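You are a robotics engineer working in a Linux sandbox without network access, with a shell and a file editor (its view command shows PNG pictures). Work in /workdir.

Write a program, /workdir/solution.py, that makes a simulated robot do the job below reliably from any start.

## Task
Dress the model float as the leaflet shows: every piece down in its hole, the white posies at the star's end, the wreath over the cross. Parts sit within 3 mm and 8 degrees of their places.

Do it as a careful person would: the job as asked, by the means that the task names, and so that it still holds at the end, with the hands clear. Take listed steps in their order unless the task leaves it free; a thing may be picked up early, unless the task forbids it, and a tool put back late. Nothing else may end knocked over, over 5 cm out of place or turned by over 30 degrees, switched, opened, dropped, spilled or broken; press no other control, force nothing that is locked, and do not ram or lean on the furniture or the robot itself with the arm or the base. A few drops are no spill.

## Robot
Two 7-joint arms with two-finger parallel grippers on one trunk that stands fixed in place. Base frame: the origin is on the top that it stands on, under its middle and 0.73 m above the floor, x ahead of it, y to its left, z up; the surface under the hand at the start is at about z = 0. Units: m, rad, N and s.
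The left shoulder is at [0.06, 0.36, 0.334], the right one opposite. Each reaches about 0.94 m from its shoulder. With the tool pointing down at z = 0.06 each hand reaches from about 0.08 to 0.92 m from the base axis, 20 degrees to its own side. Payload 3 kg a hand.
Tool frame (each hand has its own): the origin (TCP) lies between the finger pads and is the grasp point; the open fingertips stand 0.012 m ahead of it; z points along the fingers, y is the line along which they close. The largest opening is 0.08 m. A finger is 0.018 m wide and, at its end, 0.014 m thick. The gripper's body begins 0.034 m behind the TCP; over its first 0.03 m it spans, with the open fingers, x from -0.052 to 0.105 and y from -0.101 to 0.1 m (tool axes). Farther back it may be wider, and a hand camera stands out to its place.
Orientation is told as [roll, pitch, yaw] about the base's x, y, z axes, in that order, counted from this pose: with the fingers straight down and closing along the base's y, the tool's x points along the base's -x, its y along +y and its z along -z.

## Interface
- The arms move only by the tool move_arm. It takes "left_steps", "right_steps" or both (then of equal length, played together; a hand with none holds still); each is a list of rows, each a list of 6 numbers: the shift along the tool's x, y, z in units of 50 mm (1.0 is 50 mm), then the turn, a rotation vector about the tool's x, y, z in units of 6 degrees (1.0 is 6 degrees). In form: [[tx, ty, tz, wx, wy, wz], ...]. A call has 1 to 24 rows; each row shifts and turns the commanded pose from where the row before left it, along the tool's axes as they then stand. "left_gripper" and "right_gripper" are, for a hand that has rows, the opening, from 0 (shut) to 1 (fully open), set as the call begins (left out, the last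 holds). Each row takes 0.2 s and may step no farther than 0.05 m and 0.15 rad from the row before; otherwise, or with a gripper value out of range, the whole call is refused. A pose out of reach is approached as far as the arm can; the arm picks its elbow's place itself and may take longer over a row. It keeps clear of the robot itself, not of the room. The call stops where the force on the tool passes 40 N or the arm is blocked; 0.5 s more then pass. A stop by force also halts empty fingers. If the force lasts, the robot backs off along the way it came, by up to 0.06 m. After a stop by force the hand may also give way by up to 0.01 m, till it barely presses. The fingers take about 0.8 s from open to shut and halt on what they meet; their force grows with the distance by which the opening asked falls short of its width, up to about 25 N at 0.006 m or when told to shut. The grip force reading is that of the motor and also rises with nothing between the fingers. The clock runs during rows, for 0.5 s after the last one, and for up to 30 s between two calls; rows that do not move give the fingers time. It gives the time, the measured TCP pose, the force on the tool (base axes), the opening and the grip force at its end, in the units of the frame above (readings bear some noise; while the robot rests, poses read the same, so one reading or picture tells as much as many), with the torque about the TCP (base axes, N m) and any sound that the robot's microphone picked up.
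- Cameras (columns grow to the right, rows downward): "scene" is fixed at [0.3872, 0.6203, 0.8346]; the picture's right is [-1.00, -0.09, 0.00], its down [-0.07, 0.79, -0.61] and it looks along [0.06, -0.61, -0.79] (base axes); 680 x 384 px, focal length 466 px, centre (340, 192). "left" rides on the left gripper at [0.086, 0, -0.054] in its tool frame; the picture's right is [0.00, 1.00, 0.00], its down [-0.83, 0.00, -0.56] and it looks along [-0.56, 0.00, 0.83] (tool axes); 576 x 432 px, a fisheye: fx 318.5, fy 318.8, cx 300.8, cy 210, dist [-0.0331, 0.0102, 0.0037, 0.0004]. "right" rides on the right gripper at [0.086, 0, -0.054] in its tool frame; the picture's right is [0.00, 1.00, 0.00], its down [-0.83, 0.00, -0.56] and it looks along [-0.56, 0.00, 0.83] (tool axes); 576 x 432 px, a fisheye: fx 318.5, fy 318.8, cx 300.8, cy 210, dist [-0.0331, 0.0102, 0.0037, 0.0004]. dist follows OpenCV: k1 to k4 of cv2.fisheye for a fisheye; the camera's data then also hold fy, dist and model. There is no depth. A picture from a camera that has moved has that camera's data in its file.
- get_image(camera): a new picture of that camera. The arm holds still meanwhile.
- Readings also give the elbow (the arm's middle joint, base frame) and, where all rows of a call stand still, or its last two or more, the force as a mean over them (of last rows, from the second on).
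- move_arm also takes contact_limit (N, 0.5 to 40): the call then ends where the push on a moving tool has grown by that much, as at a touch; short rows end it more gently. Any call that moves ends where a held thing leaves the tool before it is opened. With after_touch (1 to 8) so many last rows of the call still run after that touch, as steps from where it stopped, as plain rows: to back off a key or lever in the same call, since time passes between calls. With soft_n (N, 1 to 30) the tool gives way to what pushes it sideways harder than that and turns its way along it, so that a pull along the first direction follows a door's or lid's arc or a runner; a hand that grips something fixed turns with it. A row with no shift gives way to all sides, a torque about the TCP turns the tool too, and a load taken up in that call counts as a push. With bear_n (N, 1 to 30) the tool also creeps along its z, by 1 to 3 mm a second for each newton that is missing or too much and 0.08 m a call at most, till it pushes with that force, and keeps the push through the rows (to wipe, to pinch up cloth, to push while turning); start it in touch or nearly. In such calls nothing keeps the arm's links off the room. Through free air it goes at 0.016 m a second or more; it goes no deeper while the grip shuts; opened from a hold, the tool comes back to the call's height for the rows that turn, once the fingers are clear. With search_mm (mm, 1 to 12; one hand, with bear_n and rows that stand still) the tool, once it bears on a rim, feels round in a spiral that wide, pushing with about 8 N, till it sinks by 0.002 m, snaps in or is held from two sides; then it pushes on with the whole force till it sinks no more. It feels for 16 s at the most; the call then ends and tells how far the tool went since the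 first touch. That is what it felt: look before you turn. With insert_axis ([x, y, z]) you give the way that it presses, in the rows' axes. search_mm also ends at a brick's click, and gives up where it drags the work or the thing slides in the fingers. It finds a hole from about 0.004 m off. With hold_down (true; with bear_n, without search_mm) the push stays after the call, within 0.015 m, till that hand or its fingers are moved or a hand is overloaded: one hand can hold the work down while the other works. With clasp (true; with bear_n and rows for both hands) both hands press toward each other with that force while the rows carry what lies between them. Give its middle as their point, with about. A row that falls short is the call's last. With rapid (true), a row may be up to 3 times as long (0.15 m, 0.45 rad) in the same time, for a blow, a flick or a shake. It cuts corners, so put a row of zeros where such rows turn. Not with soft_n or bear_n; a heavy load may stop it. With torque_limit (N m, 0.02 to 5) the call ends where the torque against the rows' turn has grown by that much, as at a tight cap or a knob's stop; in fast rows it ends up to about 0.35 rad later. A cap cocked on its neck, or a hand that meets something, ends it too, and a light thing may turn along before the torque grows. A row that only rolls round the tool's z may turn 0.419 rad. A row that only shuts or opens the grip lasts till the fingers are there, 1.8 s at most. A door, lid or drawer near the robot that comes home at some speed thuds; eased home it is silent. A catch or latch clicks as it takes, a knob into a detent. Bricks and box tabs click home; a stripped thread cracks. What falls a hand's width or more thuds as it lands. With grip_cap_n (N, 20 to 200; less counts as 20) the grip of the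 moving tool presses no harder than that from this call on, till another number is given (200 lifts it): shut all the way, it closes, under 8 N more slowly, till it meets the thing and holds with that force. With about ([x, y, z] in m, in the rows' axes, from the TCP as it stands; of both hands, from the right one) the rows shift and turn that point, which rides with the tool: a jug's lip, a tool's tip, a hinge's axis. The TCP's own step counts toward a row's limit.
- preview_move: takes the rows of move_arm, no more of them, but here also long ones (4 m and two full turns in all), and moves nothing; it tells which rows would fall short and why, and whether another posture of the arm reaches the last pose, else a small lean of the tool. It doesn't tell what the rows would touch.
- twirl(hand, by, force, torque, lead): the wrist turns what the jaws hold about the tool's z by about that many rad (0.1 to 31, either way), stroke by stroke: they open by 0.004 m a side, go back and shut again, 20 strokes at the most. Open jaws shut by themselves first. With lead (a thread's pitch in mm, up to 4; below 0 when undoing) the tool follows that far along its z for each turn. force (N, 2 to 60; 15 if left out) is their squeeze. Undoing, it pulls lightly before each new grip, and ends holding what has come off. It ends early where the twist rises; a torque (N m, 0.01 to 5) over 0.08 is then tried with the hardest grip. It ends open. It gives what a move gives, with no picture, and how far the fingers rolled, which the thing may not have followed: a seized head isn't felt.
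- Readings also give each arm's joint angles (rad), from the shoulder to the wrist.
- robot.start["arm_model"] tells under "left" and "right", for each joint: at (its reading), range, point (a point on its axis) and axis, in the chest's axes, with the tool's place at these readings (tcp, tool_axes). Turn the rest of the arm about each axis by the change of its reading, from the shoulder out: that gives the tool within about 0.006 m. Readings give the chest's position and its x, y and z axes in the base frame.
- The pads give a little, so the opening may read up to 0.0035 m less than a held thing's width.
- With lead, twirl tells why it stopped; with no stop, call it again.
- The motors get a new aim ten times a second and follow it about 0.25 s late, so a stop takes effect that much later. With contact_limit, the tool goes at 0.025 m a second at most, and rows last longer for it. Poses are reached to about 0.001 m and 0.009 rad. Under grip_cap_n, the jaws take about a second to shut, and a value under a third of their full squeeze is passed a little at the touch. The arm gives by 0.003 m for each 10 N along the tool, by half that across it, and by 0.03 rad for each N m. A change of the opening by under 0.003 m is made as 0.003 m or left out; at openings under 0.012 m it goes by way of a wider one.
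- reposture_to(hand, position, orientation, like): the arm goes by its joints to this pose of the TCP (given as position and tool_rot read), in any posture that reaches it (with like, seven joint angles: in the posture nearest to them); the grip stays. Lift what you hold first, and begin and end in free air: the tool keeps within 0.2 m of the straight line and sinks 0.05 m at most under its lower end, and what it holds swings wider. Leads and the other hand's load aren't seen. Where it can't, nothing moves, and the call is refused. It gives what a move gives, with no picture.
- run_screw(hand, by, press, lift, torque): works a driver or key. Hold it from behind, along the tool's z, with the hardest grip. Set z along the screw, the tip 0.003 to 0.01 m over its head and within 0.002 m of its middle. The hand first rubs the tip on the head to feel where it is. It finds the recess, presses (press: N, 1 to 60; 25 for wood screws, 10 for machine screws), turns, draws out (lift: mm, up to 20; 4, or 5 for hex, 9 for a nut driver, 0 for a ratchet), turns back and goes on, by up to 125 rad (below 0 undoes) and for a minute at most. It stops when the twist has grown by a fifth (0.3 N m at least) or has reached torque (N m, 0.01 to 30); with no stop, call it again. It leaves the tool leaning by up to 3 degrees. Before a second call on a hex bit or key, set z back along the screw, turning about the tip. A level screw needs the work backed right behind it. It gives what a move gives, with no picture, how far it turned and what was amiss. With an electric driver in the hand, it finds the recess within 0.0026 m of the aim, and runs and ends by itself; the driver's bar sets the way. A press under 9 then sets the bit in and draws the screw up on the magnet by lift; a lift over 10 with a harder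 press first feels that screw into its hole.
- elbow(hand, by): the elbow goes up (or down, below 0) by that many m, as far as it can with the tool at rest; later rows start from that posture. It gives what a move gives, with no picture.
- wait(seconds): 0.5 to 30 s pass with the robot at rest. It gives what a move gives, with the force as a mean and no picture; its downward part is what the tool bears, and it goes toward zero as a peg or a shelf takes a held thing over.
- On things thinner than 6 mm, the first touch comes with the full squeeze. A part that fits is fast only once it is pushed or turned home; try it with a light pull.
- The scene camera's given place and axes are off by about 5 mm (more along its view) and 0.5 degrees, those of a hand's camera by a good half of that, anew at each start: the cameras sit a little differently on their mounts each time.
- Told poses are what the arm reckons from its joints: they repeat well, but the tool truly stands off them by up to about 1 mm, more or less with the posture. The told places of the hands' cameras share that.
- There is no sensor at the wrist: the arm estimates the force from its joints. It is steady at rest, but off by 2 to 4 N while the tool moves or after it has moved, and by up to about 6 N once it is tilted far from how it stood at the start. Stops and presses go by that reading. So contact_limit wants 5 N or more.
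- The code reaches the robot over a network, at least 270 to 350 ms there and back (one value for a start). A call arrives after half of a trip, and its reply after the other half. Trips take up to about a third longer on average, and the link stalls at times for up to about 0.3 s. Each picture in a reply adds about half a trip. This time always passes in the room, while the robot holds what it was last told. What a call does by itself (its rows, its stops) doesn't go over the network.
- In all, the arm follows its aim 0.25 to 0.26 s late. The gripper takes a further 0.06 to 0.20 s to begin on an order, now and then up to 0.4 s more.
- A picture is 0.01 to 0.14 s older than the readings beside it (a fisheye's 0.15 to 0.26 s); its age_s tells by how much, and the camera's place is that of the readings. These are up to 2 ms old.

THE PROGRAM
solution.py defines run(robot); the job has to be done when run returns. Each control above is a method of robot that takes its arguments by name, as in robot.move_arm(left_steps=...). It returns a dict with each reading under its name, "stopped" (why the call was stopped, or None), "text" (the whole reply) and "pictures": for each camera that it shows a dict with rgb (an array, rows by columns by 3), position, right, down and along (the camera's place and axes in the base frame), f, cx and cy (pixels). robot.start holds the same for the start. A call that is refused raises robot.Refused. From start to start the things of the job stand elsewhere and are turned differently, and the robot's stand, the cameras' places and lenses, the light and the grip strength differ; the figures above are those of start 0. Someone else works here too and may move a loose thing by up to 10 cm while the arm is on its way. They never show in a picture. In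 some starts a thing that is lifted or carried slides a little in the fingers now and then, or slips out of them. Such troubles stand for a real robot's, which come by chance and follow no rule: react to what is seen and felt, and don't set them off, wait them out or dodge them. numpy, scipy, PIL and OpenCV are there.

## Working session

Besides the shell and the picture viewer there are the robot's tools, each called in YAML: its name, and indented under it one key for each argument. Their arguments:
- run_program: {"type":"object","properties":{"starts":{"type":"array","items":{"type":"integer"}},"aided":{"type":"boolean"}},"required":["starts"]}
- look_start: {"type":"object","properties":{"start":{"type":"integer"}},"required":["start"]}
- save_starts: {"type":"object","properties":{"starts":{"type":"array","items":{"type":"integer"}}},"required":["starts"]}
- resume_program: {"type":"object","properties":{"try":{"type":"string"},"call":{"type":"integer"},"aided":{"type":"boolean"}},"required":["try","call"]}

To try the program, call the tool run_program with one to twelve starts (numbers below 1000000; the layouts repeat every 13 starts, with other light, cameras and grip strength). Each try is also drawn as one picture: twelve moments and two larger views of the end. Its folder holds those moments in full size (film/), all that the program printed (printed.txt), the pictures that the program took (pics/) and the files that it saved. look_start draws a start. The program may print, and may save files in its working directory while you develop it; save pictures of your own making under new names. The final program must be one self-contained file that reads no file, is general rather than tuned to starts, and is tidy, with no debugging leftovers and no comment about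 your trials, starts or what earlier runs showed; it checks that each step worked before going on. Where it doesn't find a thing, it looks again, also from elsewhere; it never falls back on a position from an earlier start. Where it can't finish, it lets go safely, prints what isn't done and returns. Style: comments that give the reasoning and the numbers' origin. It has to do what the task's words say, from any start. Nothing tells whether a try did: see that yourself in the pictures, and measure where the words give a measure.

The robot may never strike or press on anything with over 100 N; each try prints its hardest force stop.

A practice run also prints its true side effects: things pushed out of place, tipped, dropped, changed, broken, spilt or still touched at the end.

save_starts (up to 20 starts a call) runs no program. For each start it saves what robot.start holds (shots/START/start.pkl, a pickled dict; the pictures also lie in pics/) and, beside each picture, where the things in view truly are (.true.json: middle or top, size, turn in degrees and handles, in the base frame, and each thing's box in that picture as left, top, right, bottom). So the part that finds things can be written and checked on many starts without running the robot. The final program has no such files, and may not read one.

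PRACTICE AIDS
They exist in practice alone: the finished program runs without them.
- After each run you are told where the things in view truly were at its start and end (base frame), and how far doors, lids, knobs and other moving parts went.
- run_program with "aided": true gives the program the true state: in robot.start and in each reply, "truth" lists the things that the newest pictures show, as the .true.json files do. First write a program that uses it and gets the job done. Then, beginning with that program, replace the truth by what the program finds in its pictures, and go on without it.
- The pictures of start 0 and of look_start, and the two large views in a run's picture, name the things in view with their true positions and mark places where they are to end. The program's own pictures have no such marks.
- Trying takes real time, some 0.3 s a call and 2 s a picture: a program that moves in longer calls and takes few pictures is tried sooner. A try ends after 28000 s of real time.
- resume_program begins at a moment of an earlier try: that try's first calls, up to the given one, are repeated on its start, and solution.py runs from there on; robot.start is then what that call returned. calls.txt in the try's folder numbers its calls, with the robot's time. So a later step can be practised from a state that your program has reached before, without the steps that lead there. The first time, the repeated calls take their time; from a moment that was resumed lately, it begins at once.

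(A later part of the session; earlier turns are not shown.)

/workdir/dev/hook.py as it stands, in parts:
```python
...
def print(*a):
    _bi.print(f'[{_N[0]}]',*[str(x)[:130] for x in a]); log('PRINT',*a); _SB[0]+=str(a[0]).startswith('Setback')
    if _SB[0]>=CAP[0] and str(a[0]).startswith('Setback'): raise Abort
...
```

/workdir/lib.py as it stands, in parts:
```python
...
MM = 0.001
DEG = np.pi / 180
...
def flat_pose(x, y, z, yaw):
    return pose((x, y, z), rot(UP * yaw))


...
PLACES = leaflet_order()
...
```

run_program:
  starts: [2606,3905,5208,6512,7809,9102,10410,11700,13001,14304,15607,16911]

```text
start 2606: the program ran to its end; ended at 1584 s after 944 calls; force stops 0; side effects: none; picture: runs/038_start2606/film.png
truly, at the start (base frame, m): model float middle [0.429, 0.018, 0.054], turned 138.0 degrees; white posy middle [0.717, -0.156, 0.044], turned 135.0 degrees; pink posy middle [0.704, -0.24, 0.013], turned -17.0 degrees; brass knocker middle [0.575, -0.025, 0.009], turned 28.0 degrees; gilt candlestick middle [0.647, -0.329, 0.026], turned 178.0 degrees; gilt candlestick middle [0.625, -0.16, 0.034], turned 135.0 degrees; little taper middle [0.581, -0.116, 0.037], turned 135.0 degrees; little lantern middle [0.621, -0.252, 0.054], turned 135.0 degrees; little lantern middle [0.577, -0.208, 0.054], turned 135.0 degrees; little taper middle [0.533, -0.164, 0.037], turned 135.0 degrees; wooden cross middle [0.529, -0.256, 0.076], turned 135.0 degrees; yellow wreath middle [0.353, 0.212, 0.027], turned 137.0 degrees; pink posy middle [0.364, 0.316, 0.013], turned -36.0 degrees; white posy middle [0.3, 0.072, 0.027], turned 147.0 degrees; little taper middle [0.307, 0.162, 0.037], turned 137.0 degrees; gilt candlestick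 middle [0.261, 0.204, 0.034], turned 137.0 degrees
truly, at the end (base frame, m): model float middle [0.429, 0.017, 0.054], turned 138.0 degrees; white posy middle [0.522, -0.004, 0.104], turned 161.0 degrees; pink posy middle [0.336, 0.037, 0.104], turned 3.0 degrees; brass knocker middle [0.514, 0.112, 0.089], turned 137.0 degrees; gilt candlestick middle [0.503, 0.048, 0.122], turned -134.0 degrees; gilt candlestick middle [0.452, 0.094, 0.122], turned 168.0 degrees; little taper middle [0.503, 0.048, 0.166], turned 162.0 degrees; little lantern middle [0.575, 0.057, 0.114], turned 149.0 degrees; little lantern middle [0.452, 0.167, 0.114], turned 174.0 degrees; little taper middle [0.406, -0.058, 0.166], turned 159.0 degrees; wooden cross middle [0.429, 0.017, 0.185], turned 139.0 degrees; yellow wreath middle [0.43, 0.017, 0.228], turned 140.0 degrees; pink posy middle [0.46, -0.072, 0.104], turned 71.0 degrees; white posy middle [0.397, 0.107, 0.104], turned 63.0 degrees; little taper middle [0.356, -0.014, 0.166], turned 113.0 degrees; gilt candlestick middle [0.406, -0.059, 0.122], turned 97.0 degrees
Setback: the lantern doesn't go into its place.
Setback: the lantern didn't stay in its place.
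The float is dressed.

start 3905: the program ran to its end; ended at 1230 s after 763 calls; force stops 0; side effects: none; picture: runs/038_start3905/film.png
truly, at the start (base frame, m): model float middle [0.384, -0.036, 0.054], turned 130.0 degrees; white posy middle [0.658, -0.312, 0.013], turned 96.0 degrees; pink posy middle [0.787, -0.203, 0.013], turned -69.0 degrees; brass knocker middle [0.548, -0.065, 0.009], turned -148.0 degrees; gilt candlestick middle [0.669, -0.204, 0.034], turned 135.0 degrees; gilt candlestick middle [0.579, -0.38, 0.026], turned -125.0 degrees; little taper middle [0.581, -0.116, 0.037], turned 135.0 degrees; little lantern middle [0.621, -0.252, 0.054], turned 135.0 degrees; little lantern middle [0.577, -0.208, 0.054], turned 135.0 degrees; little taper middle [0.533, -0.164, 0.037], turned 135.0 degrees; wooden cross middle [0.529, -0.256, 0.076], turned 135.0 degrees; yellow wreath middle [0.354, 0.201, 0.027], turned 136.0 degrees; pink posy middle [0.309, 0.244, 0.044], turned 136.0 degrees; white posy middle [0.265, 0.287, 0.044], turned 136.0 degrees; little taper middle [0.307, 0.152, 0.037], turned 136.0 degrees; gilt candlestick middle [0.262, 0.195, 0.034], turned 136.0 degrees
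truly, at the end (base frame, m): model float middle [0.384, -0.036, 0.054], turned 130.0 degrees; white posy middle [0.366, 0.056, 0.104], turned -16.0 degrees; pink posy middle [0.296, -0.003, 0.104], turned 64.0 degrees; brass knocker middle [0.481, 0.046, 0.089], turned -50.0 degrees; gilt candlestick middle [0.418, 0.036, 0.122], turned 168.0 degrees; gilt candlestick middle [0.461, -0.016, 0.122], turned -88.0 degrees; little taper middle [0.462, -0.016, 0.166], turned 149.0 degrees; little lantern middle [0.535, -0.017, 0.114], turned 164.0 degrees; little lantern middle [0.428, 0.109, 0.114], turned 166.0 degrees; little taper middle [0.351, -0.11, 0.166], turned 149.0 degrees; wooden cross middle [0.384, -0.037, 0.185], turned 130.0 degrees; yellow wreath middle [0.384, -0.037, 0.228], turned 110.0 degrees; pink posy middle [0.403, -0.129, 0.104], turned 109.0 degrees; white posy middle [0.473, -0.071, 0.104], turned 91.0 degrees; little taper middle [0.308, -0.058, 0.166], turned 96.0 degrees; gilt candlestick middle [0.351, -0.109, 0.122], turned 99.0 degrees
The float is dressed.

start 5208: the program ran to its end; ended at 1443 s after 877 calls; force stops 0; side effects: none; picture: runs/038_start5208/film.png
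truly, at the start (base frame, m): model float middle [0.422, -0.003, 0.054], turned -50.0 degrees; white posy middle [0.75, -0.22, 0.013], turned 54.0 degrees; pink posy middle [0.654, -0.295, 0.019], turned 52.0 degrees; brass knocker middle [0.556, -0.053, 0.009], turned 40.0 degrees; gilt candlestick middle [0.73, -0.236, 0.026], turned 95.0 degrees; gilt candlestick middle [0.684, -0.257, 0.026], turned 163.0 degrees; little taper middle [0.581, -0.116, 0.037], turned 135.0 degrees; little lantern middle [0.621, -0.252, 0.054], turned 135.0 degrees; little lantern middle [0.577, -0.208, 0.054], turned 135.0 degrees; little taper middle [0.533, -0.164, 0.037], turned 135.0 degrees; wooden cross middle [0.529, -0.256, 0.076], turned 135.0 degrees; yellow wreath middle [0.356, 0.205, 0.027], turned 135.0 degrees; pink posy middle [0.313, 0.249, 0.044], turned 135.0 degrees; white posy middle [0.269, 0.293, 0.044], turned 135.0 degrees; little taper middle [0.308, 0.157, 0.037], turned 135.0 degrees; gilt candlestick middle [0.264, 0.201, 0.034], turned 135.0 degrees
truly, at the end (base frame, m): model float middle [0.422, -0.003, 0.054], turned -50.0 degrees; white posy middle [0.439, -0.097, 0.104], turned -87.0 degrees; pink posy middle [0.51, -0.038, 0.104], turned 91.0 degrees; brass knocker middle [0.324, -0.084, 0.089], turned -50.0 degrees; gilt candlestick middle [0.344, -0.023, 0.122], turned 151.0 degrees; gilt candlestick middle [0.388, -0.075, 0.122], turned -164.0 degrees; little taper middle [0.344, -0.023, 0.166], turned 161.0 degrees; little lantern middle [0.272, -0.02, 0.114], turned 177.0 degrees; little lantern middle [0.376, -0.148, 0.114], turned 155.0 degrees; little taper middle [0.388, -0.075, 0.166], turned 143.0 degrees; wooden cross middle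 [0.422, -0.004, 0.185], turned 129.0 degrees; yellow wreath middle [0.422, -0.003, 0.228], turned 115.0 degrees; pink posy middle [0.404, 0.091, 0.104], turned 130.0 degrees; white posy middle [0.333, 0.031, 0.104], turned 127.0 degrees; little taper middle [0.499, 0.016, 0.166], turned 106.0 degrees; gilt candlestick middle [0.456, 0.069, 0.122], turned 106.0 degrees
Setback: the right hand didn't get to its aim: stopped in row 4 (right hand): the held thing left the tool; the commanded pose is now the measured one.
Setback: the knocker isn't where the right hand should hold it.
The float is dressed.

start 6512: the program ran to its end; ended at 1737 s after 995 calls; force stops 0; side effects: none; picture: runs/038_start6512/film.png
truly, at the start (base frame, m): model float middle [0.455, 0.01, 0.054], turned -41.0 degrees; white posy middle [0.66, -0.297, 0.013], turned 84.0 degrees; pink posy middle [0.651, -0.383, 0.013], turned 110.0 degrees; brass knocker middle [0.743, -0.083, 0.009], turned 6.0 degrees; gilt candlestick middle [0.669, -0.211, 0.034], turned 133.0 degrees; gilt candlestick middle [0.732, -0.248, 0.026], turned 132.0 degrees; little taper middle [0.585, -0.12, 0.037], turned 133.0 degrees; little lantern middle [0.619, -0.257, 0.054], turned 133.0 degrees; little lantern middle [0.577, -0.212, 0.054], turned 133.0 degrees; little taper middle [0.535, -0.166, 0.037], turned 133.0 degrees; wooden cross middle [0.527, -0.258, 0.076], turned 133.0 degrees; yellow wreath middle [0.356, 0.205, 0.027], turned 135.0 degrees; pink posy middle [0.313, 0.249, 0.044], turned 135.0 degrees; white posy middle [0.351, 0.313, 0.013], turned -79.0 degrees; little taper middle [0.308, 0.157, 0.037], turned 135.0 degrees; gilt candlestick middle [0.057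, 0.185, 0.011], turned -149.0 degrees
truly, at the end (base frame, m): model float middle [0.455, 0.01, 0.054], turned -41.0 degrees; white posy middle [0.488, -0.079, 0.104], turned -136.0 degrees; pink posy middle [0.548, -0.009, 0.104], turned -37.0 degrees; brass knocker middle [0.372, -0.086, 0.089], turned 140.0 degrees; gilt candlestick middle [0.434, -0.066, 0.122], turned 158.0 degrees; gilt candlestick middle [0.383, -0.022, 0.122], turned 159.0 degrees; little taper middle [0.383, -0.023, 0.166], turned 143.0 degrees; little lantern middle [0.309, -0.031, 0.114], turned -170.0 degrees; little lantern middle [0.436, -0.14, 0.114], turned 143.0 degrees; little taper middle [0.435, -0.067, 0.166], turned 133.0 degrees; wooden cross middle [0.456, 0.01, 0.185], turned 139.0 degrees; yellow wreath middle [0.457, 0.011, 0.228], turned 100.0 degrees; pink posy middle [0.423, 0.099, 0.104], turned 117.0 degrees; white posy middle [0.363, 0.03, 0.104], turned 152.0 degrees; little taper middle [0.528, 0.042, 0.166], turned 111.0 degrees; gilt candlestick middle [0.528, 0.043, 0.122], turned -11.0 degrees
Setback: the knocker isn't where it was.
The float is dressed.

start 7809: the program ran to its end; ended at 1333 s after 798 calls; force stops 0; side effects: none; picture: runs/038_start7809/film.png
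truly, at the start (base frame, m): model float middle [0.417, -0.004, 0.054], turned -28.0 degrees; white posy middle [0.717, -0.156, 0.044], turned 135.0 degrees; pink posy middle [0.673, -0.112, 0.044], turned 135.0 degrees; brass knocker middle [0.629, -0.068, 0.029], turned 135.0 degrees; gilt candlestick middle [0.654, -0.305, 0.026], turned -41.0 degrees; gilt candlestick middle [0.73, -0.252, 0.011], turned 48.0 degrees; little taper middle [0.581, -0.116, 0.037], turned 135.0 degrees; little lantern middle [0.621, -0.252, 0.054], turned 135.0 degrees; little lantern middle [0.577, -0.208, 0.054], turned 135.0 degrees; little taper middle [0.533, -0.164, 0.037], turned 135.0 degrees; wooden cross middle [0.529, -0.256, 0.076], turned 135.0 degrees; yellow wreath middle [0.356, 0.205, 0.027], turned 135.0 degrees; pink posy middle [0.313, 0.249, 0.044], turned 135.0 degrees; white posy middle [0.269, 0.293, 0.044], turned 135.0 degrees; little taper middle [0.308, 0.157, 0.037], turned 135.0 degrees; gilt candlestick middle [0.264, 0.201, 0.034], turned 135.0 degrees
truly, at the end (base frame, m): model float middle [0.417, -0.004, 0.054], turned -28.0 degrees; white posy middle [0.323, -0.006, 0.104], turned 175.0 degrees; pink posy middle [0.366, 0.075, 0.104], turned 165.0 degrees; brass knocker middle [0.358, -0.116, 0.089], turned 152.0 degrees; gilt candlestick middle [0.353, -0.052, 0.122], turned -4.0 degrees; gilt candlestick middle [0.421, 0.075, 0.122], turned -149.0 degrees; little taper middle [0.353, -0.052, 0.166], turned 156.0 degrees; little lantern middle [0.284, -0.077, 0.114], turned 176.0 degrees; little lantern middle [0.43, -0.156, 0.114], turned 148.0 degrees; little taper middle [0.482, 0.044, 0.166], turned 160.0 degrees; wooden cross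 middle [0.418, -0.005, 0.185], turned 152.0 degrees; yellow wreath middle [0.417, -0.004, 0.228], turned 100.0 degrees; pink posy middle [0.512, -0.003, 0.104], turned 107.0 degrees; white posy middle [0.468, -0.084, 0.104], turned 84.0 degrees; little taper middle [0.421, 0.075, 0.166], turned 126.0 degrees; gilt candlestick middle [0.413, -0.084, 0.122], turned 87.0 degrees
The float is dressed.

start 9102: the program ran to its end; ended at 1459 s after 920 calls; force stops 0; side effects: none; picture: runs/038_start9102/film.png
truly, at the start (base frame, m): model float middle [0.399, -0.036, 0.054], turned 150.0 degrees; white posy middle [0.684, -0.294, 0.013], turned 168.0 degrees; pink posy middle [0.657, -0.346, 0.013], turned -99.0 degrees; brass knocker middle [0.69, -0.004, 0.009], turned -42.0 degrees; gilt candlestick middle [0.736, -0.223, 0.026], turned -63.0 degrees; gilt candlestick middle [0.765, -0.188, 0.026], turned -125.0 degrees; little taper middle [0.581, -0.116, 0.037], turned 135.0 degrees; little lantern middle [0.621, -0.252, 0.054], turned 135.0 degrees; little lantern middle [0.577, -0.208, 0.054], turned 135.0 degrees; little taper middle [0.533, -0.164, 0.037], turned 135.0 degrees; wooden cross middle [0.529, -0.256, 0.076], turned 135.0 degrees; yellow wreath middle [0.346, 0.19, 0.027], turned 133.0 degrees; pink posy middle [0.304, 0.235, 0.044], turned 133.0 degrees; white posy middle [0.261, 0.28, 0.044], turned 133.0 degrees; little taper middle [0.296, 0.143, 0.037], turned 133.0 degrees; gilt candlestick middle [0.254, 0.189, 0.034], turned 133.0 degrees
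truly, at the end (base frame, m): model float middle [0.399, -0.036, 0.054], turned 150.0 degrees; white posy middle [0.351, 0.046, 0.104], turned -38.0 degrees; pink posy middle [0.304, -0.034, 0.104], turned -136.0 degrees; brass knocker middle [0.463, 0.074, 0.089], turned -30.0 degrees; gilt candlestick middle [0.465, 0.01, 0.122], turned -25.0 degrees; gilt candlestick middle [0.406, 0.044, 0.122], turned -99.0 degrees; little taper middle [0.465, 0.009, 0.166], turned 156.0 degrees; little lantern middle [0.534, 0.032, 0.114], turned 169.0 degrees; little lantern middle [0.391, 0.116, 0.114], turned 175.0 degrees; little taper middle [0.406, 0.044, 0.166], turned -127.0 degrees; wooden cross middle [0.4, -0.035, 0.185], turned 150.0 degrees; yellow wreath middle [0.4, -0.034, 0.228], turned 90.0 degrees; pink posy middle [0.447, -0.117, 0.104], turned 75.0 degrees; white posy middle [0.494, -0.037, 0.104], turned 76.0 degrees; little taper middle [0.333, -0.081, 0.166], turned 121.0 degrees; gilt candlestick middle [0.392, -0.115, 0.122], turned 93.0 degrees
Setback: the hands met.
Setback: the hands met.
Setback: the board isn't where it was.
The float is dressed.

start 10410: the program ran to its end; ended at 1328 s after 832 calls; force stops 0; side effects: none; picture: runs/038_start10410/film.png
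truly, at the start (base frame, m): model float middle [0.433, 0.01, 0.054], turned 143.0 degrees; white posy middle [0.793, -0.169, 0.013], turned 142.0 degrees; pink posy middle [0.677, -0.269, 0.013], turned 130.0 degrees; brass knocker middle [0.754, -0.06, 0.009], turned -61.0 degrees; gilt candlestick middle [0.758, -0.201, 0.026], turned -106.0 degrees; gilt candlestick middle [0.558, -0.388, 0.026], turned 104.0 degrees; little taper middle [0.581, -0.116, 0.037], turned 135.0 degrees; little lantern middle [0.621, -0.252, 0.054], turned 135.0 degrees; little lantern middle [0.462, -0.164, 0.047], turned -122.0 degrees; little taper middle [0.533, -0.164, 0.037], turned 135.0 degrees; wooden cross middle [0.529, -0.256, 0.076], turned 135.0 degrees; yellow wreath middle [0.356, 0.205, 0.027], turned 135.0 degrees; pink posy middle [0.313, 0.249, 0.044], turned 135.0 degrees; white posy middle [0.269, 0.293, 0.044], turned 135.0 degrees; little taper middle [0.308, 0.157, 0.037], turned 135.0 degrees; gilt candlestick middle [0.264, 0.201, 0.034], turned 135.0 degrees
truly, at the end (base frame, m): model float middle [0.433, 0.01, 0.054], turned 143.0 degrees; white posy middle [0.394, 0.097, 0.104], turned -173.0 degrees; pink posy middle [0.339, 0.023, 0.104], turned -53.0 degrees; brass knocker middle [0.508, 0.112, 0.089], turned 143.0 degrees; gilt candlestick middle [0.449, 0.088, 0.122], turned -68.0 degrees; gilt candlestick middle [0.503, 0.048, 0.122], turned 152.0 degrees; little taper middle [0.503, 0.048, 0.166], turned 139.0 degrees; little lantern middle [0.575, 0.062, 0.114], turned 179.0 degrees; little lantern middle [0.423, -0.141, 0.114], turned -138.0 degrees; little taper middle [0.363, -0.027, 0.166], turned 149.0 degrees; wooden cross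 middle [0.432, 0.01, 0.185], turned 144.0 degrees; yellow wreath middle [0.432, 0.01, 0.228], turned 127.0 degrees; pink posy middle [0.472, -0.076, 0.104], turned 92.0 degrees; white posy middle [0.527, -0.002, 0.104], turned 84.0 degrees; little taper middle [0.417, -0.067, 0.166], turned 99.0 degrees; gilt candlestick middle [0.417, -0.067, 0.122], turned 98.0 degrees
The float is dressed.

start 11700: the program ran to its end; ended at 1250 s after 806 calls; force stops 0; side effects: none; picture: runs/038_start11700/film.png
truly, at the start (base frame, m): model float middle [0.446, -0.024, 0.054], turned 136.0 degrees; white posy middle [0.717, -0.156, 0.044], turned 135.0 degrees; pink posy middle [0.661, -0.347, 0.013], turned 97.0 degrees; brass knocker middle [0.629, -0.068, 0.029], turned 135.0 degrees; gilt candlestick middle [0.669, -0.204, 0.034], turned 135.0 degrees; gilt candlestick middle [0.777, -0.211, 0.026], turned 21.0 degrees; little taper middle [0.581, -0.116, 0.037], turned 135.0 degrees; little lantern middle [0.621, -0.252, 0.054], turned 135.0 degrees; little lantern middle [0.577, -0.208, 0.054], turned 135.0 degrees; little taper middle [0.533, -0.164, 0.037], turned 135.0 degrees; wooden cross middle [0.529, -0.256, 0.076], turned 135.0 degrees; yellow wreath middle [0.334, 0.187, 0.027], turned 132.0 degrees; pink posy middle [0.292, 0.233, 0.044], turned 132.0 degrees; white posy middle [0.25, 0.279, 0.044], turned 132.0 degrees; little taper middle [0.283, 0.142, 0.037], turned 132.0 degrees; gilt candlestick middle [0.242, 0.188, 0.034], turned 132.0 degrees
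truly, at the end (base frame, m): model float middle [0.446, -0.024, 0.054], turned 136.0 degrees; white posy middle [0.538, -0.048, 0.104], turned 148.0 degrees; pink posy middle [0.355, 0.002, 0.104], turned 30.0 degrees; brass knocker middle [0.535, 0.067, 0.089], turned 136.0 degrees; gilt candlestick middle [0.521, 0.005, 0.122], turned 153.0 degrees; gilt candlestick middle [0.372, -0.052, 0.122], turned 149.0 degrees; little taper middle [0.521, 0.004, 0.166], turned 136.0 degrees; little lantern middle [0.593, 0.009, 0.114], turned 158.0 degrees; little lantern middle [0.475, 0.125, 0.114], turned 169.0 degrees; little taper middle [0.473, 0.052, 0.166], turned 139.0 degrees; wooden cross middle [0.445, -0.024, 0.185], turned 135.0 degrees; yellow wreath middle [0.446, -0.023, 0.228], turned 96.0 degrees; pink posy middle [0.473, -0.114, 0.104], turned 79.0 degrees; white posy middle [0.419, 0.066, 0.104], turned 92.0 degrees; little taper middle [0.371, -0.052, 0.166], turned 98.0 degrees; gilt candlestick middle [0.472, 0.052, 0.122], turned 98.0 degrees
Setback: the right hand didn't get to its aim: stopped in row 1 (right hand): the held thing left the tool; the commanded pose is now the measured one.
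The float is dressed.

start 13001: the program ran to its end; ended at 1332 s after 858 calls; force stops 0; side effects: none; picture: runs/038_start13001/film.png
truly, at the start (base frame, m): model float middle [0.406, -0.005, 0.054], turned 134.0 degrees; white posy middle [0.685, -0.256, 0.013], turned -24.0 degrees; pink posy middle [0.649, -0.331, 0.013], turned -177.0 degrees; brass knocker middle [0.629, -0.068, 0.029], turned 135.0 degrees; gilt candlestick middle [0.572, -0.386, 0.011], turned 26.0 degrees; gilt candlestick middle [0.738, -0.237, 0.026], turned -144.0 degrees; little taper middle [0.581, -0.116, 0.037], turned 135.0 degrees; little lantern middle [0.621, -0.252, 0.054], turned 135.0 degrees; little lantern middle [0.577, -0.208, 0.054], turned 135.0 degrees; little taper middle [0.533, -0.164, 0.037], turned 135.0 degrees; wooden cross middle [0.529, -0.256, 0.076], turned 135.0 degrees; yellow wreath middle [0.356, 0.205, 0.027], turned 135.0 degrees; pink posy middle [0.313, 0.249, 0.044], turned 135.0 degrees; white posy middle [0.269, 0.293, 0.044], turned 135.0 degrees; little taper middle [0.308, 0.157, 0.037], turned 135.0 degrees; gilt candlestick middle [0.12, 0.204, 0.026], turned 58.0 degrees
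truly, at the end (base frame, m): model float middle [0.406, -0.005, 0.054], turned 135.0 degrees; white posy middle [0.381, 0.086, 0.104], turned -121.0 degrees; pink posy middle [0.315, 0.022, 0.104], turned 158.0 degrees; brass knocker middle [0.497, 0.083, 0.089], turned 135.0 degrees; gilt candlestick middle [0.33, -0.032, 0.122], turned -155.0 degrees; gilt candlestick middle [0.481, 0.02, 0.122], turned -110.0 degrees; little taper middle [0.433, 0.069, 0.166], turned 152.0 degrees; little lantern middle [0.554, 0.024, 0.114], turned 160.0 degrees; little lantern middle [0.438, 0.142, 0.114], turned 168.0 degrees; little taper middle [0.482, 0.021, 0.166], turned 160.0 degrees; wooden cross middle [0.406, -0.006, 0.185], turned 135.0 degrees; yellow wreath middle [0.406, -0.005, 0.228], turned 127.0 degrees; pink posy middle [0.432, -0.097, 0.104], turned 88.0 degrees; white posy middle [0.497, -0.032, 0.104], turned 82.0 degrees; little taper middle [0.379, -0.08, 0.166], turned 102.0 degrees; gilt candlestick middle [0.433, 0.07, 0.122], turned 19.0 degrees
The float is dressed.

start 14304: the program ran to its end; ended at 1151 s after 734 calls; force stops 0; side effects: none; picture: runs/038_start14304/film.png
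truly, at the start (base frame, m): model float middle [0.434, 0.013, 0.054], turned 140.0 degrees; white posy middle [0.663, -0.297, 0.013], turned -63.0 degrees; pink posy middle [0.601, -0.369, 0.013], turned 38.0 degrees; brass knocker middle [0.629, -0.068, 0.029], turned 135.0 degrees; gilt candlestick middle [0.718, -0.261, 0.026], turned -135.0 degrees; gilt candlestick middle [0.765, -0.197, 0.026], turned 179.0 degrees; little taper middle [0.581, -0.116, 0.037], turned 135.0 degrees; little lantern middle [0.621, -0.252, 0.054], turned 135.0 degrees; little lantern middle [0.456, -0.161, 0.041], turned -101.0 degrees; little taper middle [0.533, -0.164, 0.037], turned 135.0 degrees; wooden cross middle [0.529, -0.256, 0.076], turned 135.0 degrees; yellow wreath middle [0.355, 0.175, 0.027], turned 136.0 degrees; pink posy middle [0.31, 0.218, 0.044], turned 136.0 degrees; white posy middle [0.26, 0.387, 0.013], turned 139.0 degrees; little taper middle [0.308, 0.126, 0.037], turned 136.0 degrees; gilt candlestick middle [0.181, 0.261, 0.026], turned -58.0 degrees
truly, at the end (base frame, m): model float middle [0.434, 0.013, 0.054], turned 140.0 degrees; white posy middle [0.4, 0.102, 0.104], turned 175.0 degrees; pink posy middle [0.341, 0.032, 0.104], turned -27.0 degrees; brass knocker middle [0.516, 0.11, 0.089], turned 140.0 degrees; gilt candlestick middle [0.507, 0.046, 0.122], turned -97.0 degrees; gilt candlestick middle [0.454, 0.09, 0.122], turned -147.0 degrees; little taper middle [0.506, 0.046, 0.166], turned 153.0 degrees; little lantern middle [0.579, 0.056, 0.114], turned 159.0 degrees; little lantern middle [0.288, -0.029, 0.114], turned -78.0 degrees; little taper middle [0.413, -0.063, 0.166], turned 172.0 degrees; wooden cross middle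 [0.433, 0.013, 0.185], turned 139.0 degrees; yellow wreath middle [0.434, 0.014, 0.228], turned 147.0 degrees; pink posy middle [0.467, -0.075, 0.104], turned 88.0 degrees; white posy middle [0.527, -0.006, 0.104], turned -94.0 degrees; little taper middle [0.454, 0.09, 0.166], turned 129.0 degrees; gilt candlestick middle [0.361, -0.019, 0.122], turned -61.0 degrees
The float is dressed.

start 15607: the program ran to its end; ended at 1145 s after 730 calls; force stops 0; side effects: none; picture: runs/038_start15607/film.png
truly, at the start (base frame, m): model float middle [0.42, 0.043, 0.054], turned 132.0 degrees; white posy middle [0.732, -0.217, 0.013], turned 134.0 degrees; pink posy middle [0.666, -0.123, 0.044], turned 138.0 degrees; brass knocker middle [0.62, -0.082, 0.029], turned 138.0 degrees; gilt candlestick middle [0.67, -0.313, 0.026], turned -131.0 degrees; gilt candlestick middle [0.696, -0.248, 0.026], turned 165.0 degrees; little taper middle [0.574, -0.132, 0.037], turned 138.0 degrees; little lantern middle [0.621, -0.266, 0.054], turned 138.0 degrees; little lantern middle [0.575, -0.224, 0.054], turned 138.0 degrees; little taper middle [0.529, -0.183, 0.037], turned 138.0 degrees; wooden cross middle [0.53, -0.275, 0.076], turned 138.0 degrees; yellow wreath middle [0.356, 0.205, 0.027], turned 135.0 degrees; pink posy middle [0.313, 0.249, 0.044], turned 135.0 degrees; white posy middle [0.269, 0.293, 0.044], turned 135.0 degrees; little taper middle [0.308, 0.157, 0.037], turned 135.0 degrees; gilt candlestick middle [0.264, 0.201, 0.034], turned 135.0 degrees
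truly, at the end (base frame, m): model float middle [0.42, 0.043, 0.054], turned 132.0 degrees; white posy middle [0.399, 0.135, 0.104], turned -35.0 degrees; pink posy middle [0.44, -0.05, 0.104], turned 144.0 degrees; brass knocker middle [0.515, 0.127, 0.089], turned 132.0 degrees; gilt candlestick middle [0.451, 0.116, 0.122], turned -71.0 degrees; gilt candlestick middle [0.496, 0.066, 0.122], turned -159.0 degrees; little taper middle [0.496, 0.066, 0.166], turned 158.0 degrees; little lantern middle [0.57, 0.066, 0.114], turned 172.0 degrees; little lantern middle [0.459, 0.19, 0.114], turned 176.0 degrees; little taper middle [0.451, 0.115, 0.166], turned 163.0 degrees; wooden cross middle [0.419, 0.042, 0.185], turned 131.0 degrees; yellow wreath middle [0.42, 0.043, 0.228], turned 156.0 degrees; pink posy middle [0.33, 0.073, 0.104], turned 128.0 degrees; white posy middle [0.509, 0.011, 0.104], turned 85.0 degrees; little taper middle [0.389, -0.03, 0.166], turned 122.0 degrees; gilt candlestick middle [0.389, -0.031, 0.122], turned 112.0 degrees
The float is dressed.

start 16911: the program ran to its end; ended at 1231 s after 788 calls; force stops 0; side effects: none; picture: runs/038_start16911/film.png
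truly, at the start (base frame, m): model float middle [0.413, -0.017, 0.054], turned 124.0 degrees; white posy middle [0.715, -0.149, 0.044], turned 136.0 degrees; pink posy middle [0.67, -0.106, 0.044], turned 136.0 degrees; brass knocker middle [0.709, -0.036, 0.009], turned 112.0 degrees; gilt candlestick middle [0.65, -0.311, 0.026], turned 138.0 degrees; gilt candlestick middle [0.609, -0.355, 0.026], turned -13.0 degrees; little taper middle [0.578, -0.113, 0.037], turned 136.0 degrees; little lantern middle [0.621, -0.247, 0.054], turned 136.0 degrees; little lantern middle [0.576, -0.205, 0.054], turned 136.0 degrees; little taper middle [0.531, -0.162, 0.037], turned 136.0 degrees; wooden cross middle [0.529, -0.254, 0.076], turned 136.0 degrees; yellow wreath middle [0.347, 0.176, 0.027], turned 134.0 degrees; pink posy middle [0.341, 0.324, 0.013], turned -11.0 degrees; white posy middle [0.26, 0.265, 0.044], turned 134.0 degrees; little taper middle [0.298, 0.129, 0.037], turned 134.0 degrees; gilt candlestick middle [0.255, 0.173, 0.034], turned 134.0 degrees
truly, at the end (base frame, m): model float middle [0.413, -0.017, 0.054], turned 124.0 degrees; white posy middle [0.498, -0.06, 0.104], turned 149.0 degrees; pink posy middle [0.422, -0.112, 0.104], turned 145.0 degrees; brass knocker middle [0.519, 0.055, 0.089], turned -55.0 degrees; gilt candlestick middle [0.455, 0.052, 0.122], turned 172.0 degrees; gilt candlestick middle [0.492, -0.005, 0.122], turned 15.0 degrees; little taper middle [0.492, -0.006, 0.166], turned 134.0 degrees; little lantern middle [0.566, -0.014, 0.114], turned 150.0 degrees; little lantern middle [0.471, 0.122, 0.114], turned 166.0 degrees; little taper middle [0.455, 0.051, 0.166], turned 146.0 degrees; wooden cross middle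 [0.413, -0.017, 0.185], turned 124.0 degrees; yellow wreath middle [0.413, -0.017, 0.228], turned 117.0 degrees; pink posy middle [0.328, 0.025, 0.104], turned 108.0 degrees; white posy middle [0.404, 0.077, 0.104], turned 119.0 degrees; little taper middle [0.335, -0.031, 0.166], turned 116.0 degrees; gilt candlestick middle [0.373, -0.085, 0.122], turned 88.0 degrees
Setback: the wreath isn't where it was.
The float is dressed.
```

```bash
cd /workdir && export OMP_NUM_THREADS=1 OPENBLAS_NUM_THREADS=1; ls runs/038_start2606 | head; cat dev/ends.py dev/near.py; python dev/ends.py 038
```

```text
calls.txt
film
film.png
pics
printed.txt
solution.py
import sys,glob,cv2,numpy as np,re
ims=[]
for d in sorted(glob.glob(f'runs/{sys.argv[1]}_start*')):
    if len(sys.argv)>2 and d.split('start')[1] not in sys.argv[2:]: continue
    fs=sorted(glob.glob(d+'/pics/*.png'),key=lambda f:int(f.split('/')[-1].split('_')[0]))
    for f in (fs[-4],fs[-2]):
        im=cv2.imread(f)[10:380,100:500].copy(); cv2.putText(im,d.split('start')[1],(5,20),0,.7,(0,255,255),2); ims.append(im)
cols=4;H,W=ims[0].shape[:2]
o=np.zeros((H*((len(ims)+cols-1)//cols),W*cols,3),np.uint8)
for k,i in enumerate(ims): o[H*(k//cols):H*(k//cols)+H,W*(k%cols):W*(k%cols)+W]=i
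cv2.imwrite('pics/a.png',o)
import sys,glob,cv2,numpy as np
def pics(run):
    calls=[l.split() for l in open(f'runs/{run}/calls.txt')]
    fs=sorted(glob.glob(f'runs/{run}/pics/*.png'),key=lambda f:int(f.split('/')[-1].split('_')[0]))
    g=[c for c in calls if c[3]=='get_image']
    return g,[f for f in fs if not f.split('/')[-1].startswith('000')]
ims=[]
for a in sys.argv[1:]:
    run,call,b,n=a.split(':'); g,fs=pics(run); print(run,len(g),len(fs))
    k=sum(int(c[0])<int(call) for c in g); off=len(fs)-len(g)
    for i in range(k-int(b),k+int(n)):
        im=cv2.resize(cv2.imread(fs[i+off]),None,fx=.68,fy=.68); cv2.putText(im,f"{run[-3:]} c{g[i][0]} {g[i][1]}s {fs[i+off].split('_')[-1][0]}",(5,20),0,.6,(0,255,255),2); ims.append(im)
cols=4;H,W=ims[0].shape[:2]
o=np.zeros((H*((len(ims)+cols-1)//cols),W*cols,3),np.uint8)
for k,i in enumerate(ims): o[H*(k//cols):H*(k//cols)+H,W*(k%cols):W*(k%cols)+W]=i
cv2.imwrite('pics/a.png',o)
```

View /workdir/pics/a.png

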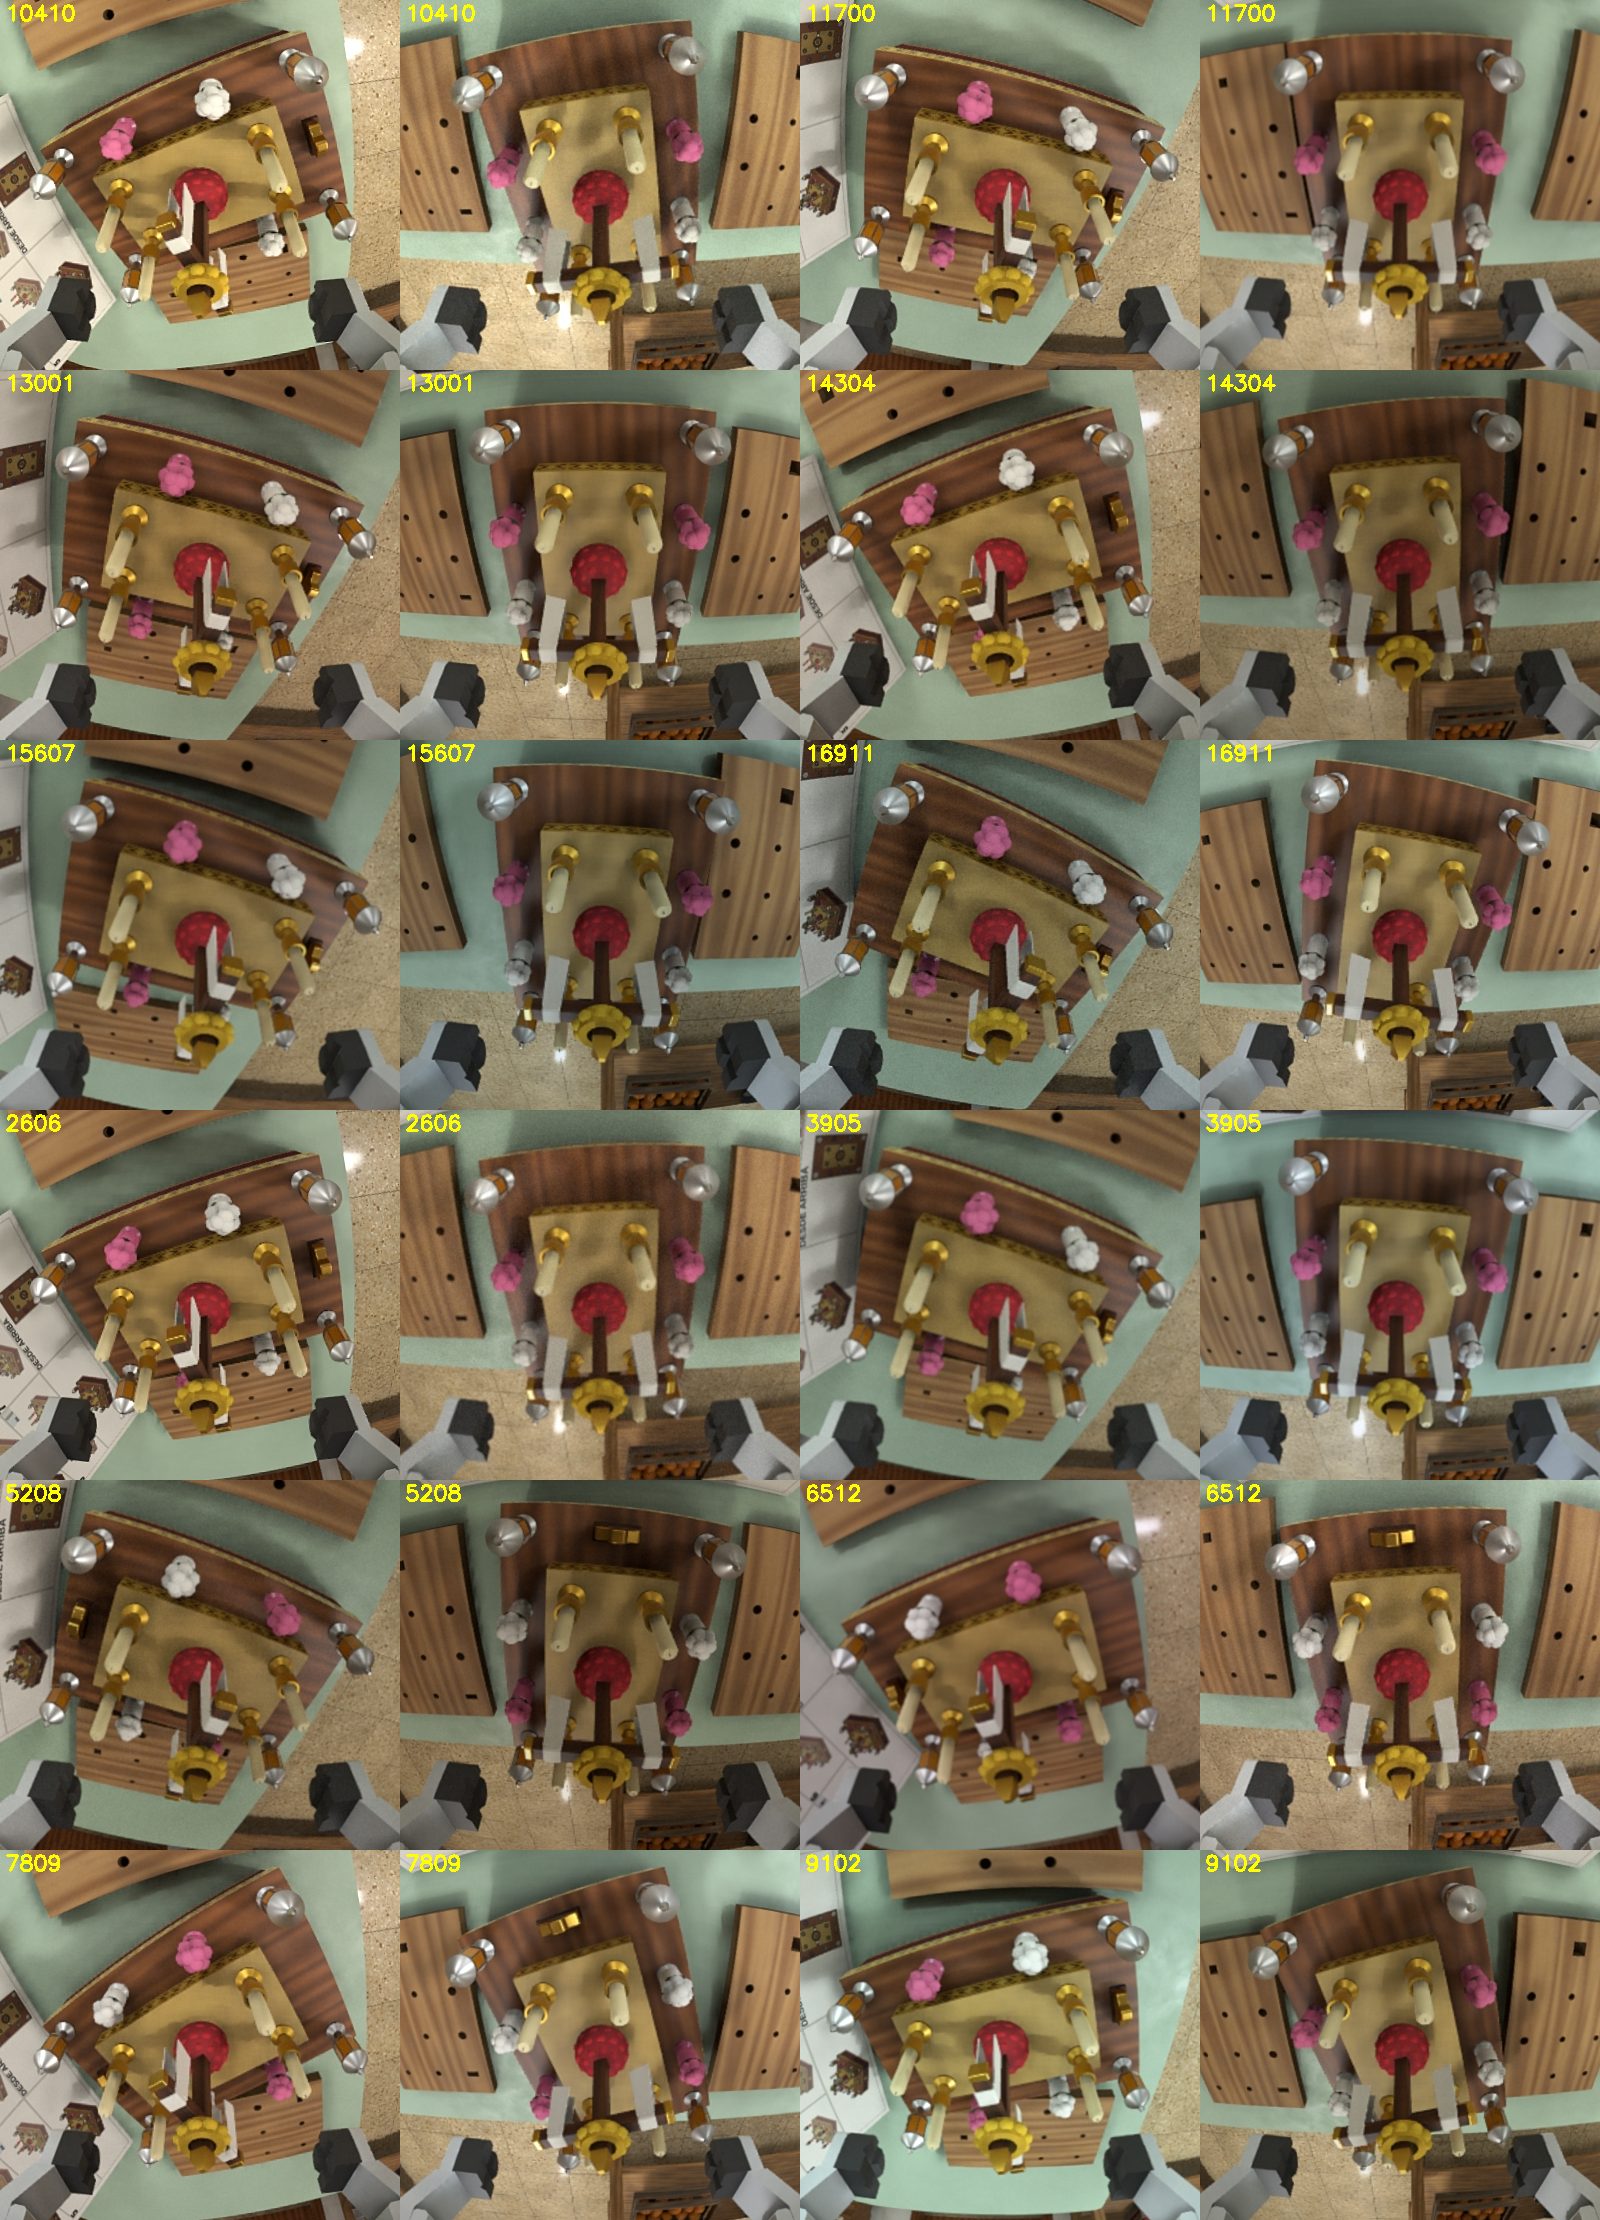

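```bash
cd /workdir && export OMP_NUM_THREADS=1 OPENBLAS_NUM_THREADS=1; cat > dev/meas038.py <<'EOF'
from lib import *
K=dict(w='white posy',p='pink posy',k='knocker',c='candlestick',t='taper',l='lantern',x='cross',r='wreath')
D='''2606 429 17 138|w 522 -4|p 336 37|k 514 112 137|c 503 48|c 452 94|t 503 48|l 575 57|l 452 167|t 406 -58|x 429 17 139|r 430 17|p 460 -72|w 397 107|t 356 -14|c 406 -59
3905 384 -36 130|w 366 56|p 296 -3|k 481 46 -50|c 418 36|c 461 -16|t 462 -16|l 535 -17|l 428 109|t 351 -110|x 384 -37 130|r 384 -37|p 403 -129|w 473 -71|t 308 -58|c 351 -109
5208 422 -3 -50|w 439 -97|p 510 -38|k 324 -84 -50|c 344 -23|c 388 -75|t 344 -23|l 272 -20|l 376 -148|t 388 -75|x 422 -4 129|r 422 -3|p 404 91|w 333 31|t 499 16|c 456 69
6512 455 10 -41|w 488 -79|p 548 -9|k 372 -86 140|c 434 -66|c 383 -22|t 383 -23|l 309 -31|l 436 -140|t 435 -67|x 456 10 139|r 457 11|p 423 99|w 363 30|t 528 42|c 528 43
7809 417 -4 -28|w 323 -6|p 366 75|k 358 -116 152|c 353 -52|c 421 75|t 353 -52|l 284 -77|l 430 -156|t 482 44|x 418 -5 152|r 417 -4|p 512 -3|w 468 -84|t 421 75|c 413 -84
9102 399 -36 150|w 351 46|p 304 -34|k 463 74 -30|c 465 10|c 406 44|t 465 9|l 534 32|l 391 116|t 406 44|x 400 -35 150|r 400 -34|p 447 -117|w 494 -37|t 333 -81|c 392 -115
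10410 433 10 143|w 394 97|p 339 23|k 508 112 143|c 449 88|c 503 48|t 503 48|l 575 62|l 423 -141|t 363 -27|x 432 10 144|r 432 10|p 472 -76|w 527 -2|t 417 -67|c 417 -67
11700 446 -24 136|w 538 -48|p 355 2|k 535 67 136|c 521 5|c 372 -52|t 521 4|l 593 9|l 475 125|t 473 52|x 445 -24 135|r 446 -23|p 473 -114|w 419 66|t 371 -52|c 472 52
13001 406 -5 135|w 381 86|p 315 22|k 497 83 135|c 330 -32|c 481 20|t 433 69|l 554 24|l 438 142|t 482 21|x 406 -6 135|r 406 -5|p 432 -97|w 497 -32|t 379 -80|c 433 70
14304 434 13 140|w 400 102|p 341 32|k 516 110 140|c 507 46|c 454 90|t 506 46|l 579 56|l 288 -29|t 413 -63|x 433 13 139|r 434 14|p 467 -75|w 527 -6|t 454 90|c 361 -19
15607 420 43 132|w 399 135|p 440 -50|k 515 127 132|c 451 116|c 496 66|t 496 66|l 570 66|l 459 190|t 451 115|x 419 42 131|r 420 43|p 330 73|w 509 11|t 389 -30|c 389 -31
16911 413 -17 124|w 498 -60|p 422 -112|k 519 55 -55|c 455 52|c 492 -5|t 492 -6|l 566 -14|l 471 122|t 455 51|x 413 -17 124|r 413 -17|p 328 25|w 404 77|t 335 -31|c 373 -85'''
for line in D.split('\n'):
    h,*ps=[x.split() for x in line.split('|')]; x,y,a=map(float,h[1:]); F=flat_pose(x*MM,y*MM,0,a*DEG)
    e=[(min(np.linalg.norm((F@q.T)[:2,3]/MM-(float(p[1]),float(p[2]))) for q in PLACES if q.kind==K[p[0]]),K[p[0]]) for p in ps]
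    print(h[0],'worst %.1f mm (%s)'%max(e),'turn',max(abs((float(p[3])-a+90)%180-90) for p in ps if len(p)>3))
EOF
python -m dev.meas038; for s in 2606 5208 11700 9102 6512 16911; do echo == $s; grep -n -v -E "get_image|preview_move|move_arm|reposture" runs/038_start$s/calls.txt | head -5; done; sed -n 100,104p runs/038_start2606/calls.txt; cat dev/calls.py
```

```text
2606 worst 1.5 mm (pink posy) turn 1.0
3905 worst 2.0 mm (taper) turn 0.0
5208 worst 2.1 mm (lantern) turn 1.0
6512 worst 2.2 mm (wreath) turn 1.0
7809 worst 1.4 mm (cross) turn 0.0
9102 worst 2.2 mm (wreath) turn 0.0
10410 worst 1.5 mm (knocker) turn 1.0
11700 worst 1.6 mm (pink posy) turn 1.0
13001 worst 2.2 mm (lantern) turn 0.0
14304 worst 2.1 mm (lantern) turn 1.0
15607 worst 1.5 mm (taper) turn 1.0
16911 worst 2.0 mm (taper) turn 1.0
== 2606
== 5208
149:149 277.5 s wait
== 11700
146:146 247.0 s wait
== 9102
== 6512
== 16911
100 201.4 s move_arm
101 203.4 s move_arm
102 203.8 s get_image
103 205.3 s preview_move
104 206.9 s move_arm
import sys,glob,cv2,numpy as np
ims=[]
for a in sys.argv[1:]:
    run,cs=a.split(':')
    g=[l.split() for l in open(f'runs/{run}/calls.txt') if 'get_image' in l]
    fs=[f for f in sorted(glob.glob(f'runs/{run}/pics/*.png'),key=lambda f:int(f.split('/')[-1].split('_')[0])) if not f.split('/')[-1].startswith('000')]
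    d={c[0]:f for c,f in zip(g,fs)}
    for c in cs.split(','):
        im=cv2.resize(cv2.imread(d[c]),None,fx=.68,fy=.68); cv2.putText(im,f"{run[-4:]} c{c}",(5,20),0,.6,(0,255,255),2); ims.append(im)
cols=4;H,W=ims[0].shape[:2]
o=np.zeros((H*((len(ims)+cols-1)//cols),W*cols,3),np.uint8)
for k,i in enumerate(ims): o[H*(k//cols):H*(k//cols)+H,W*(k%cols):W*(k%cols)+W]=i
cv2.imwrite('pics/a.png',o)
```

```bash
cd /workdir && python dev/near.py 038_start5208:149:2:10 038_start11700:146:3:5
```

```text
038_start5208 247 247
038_start11700 227 227
```

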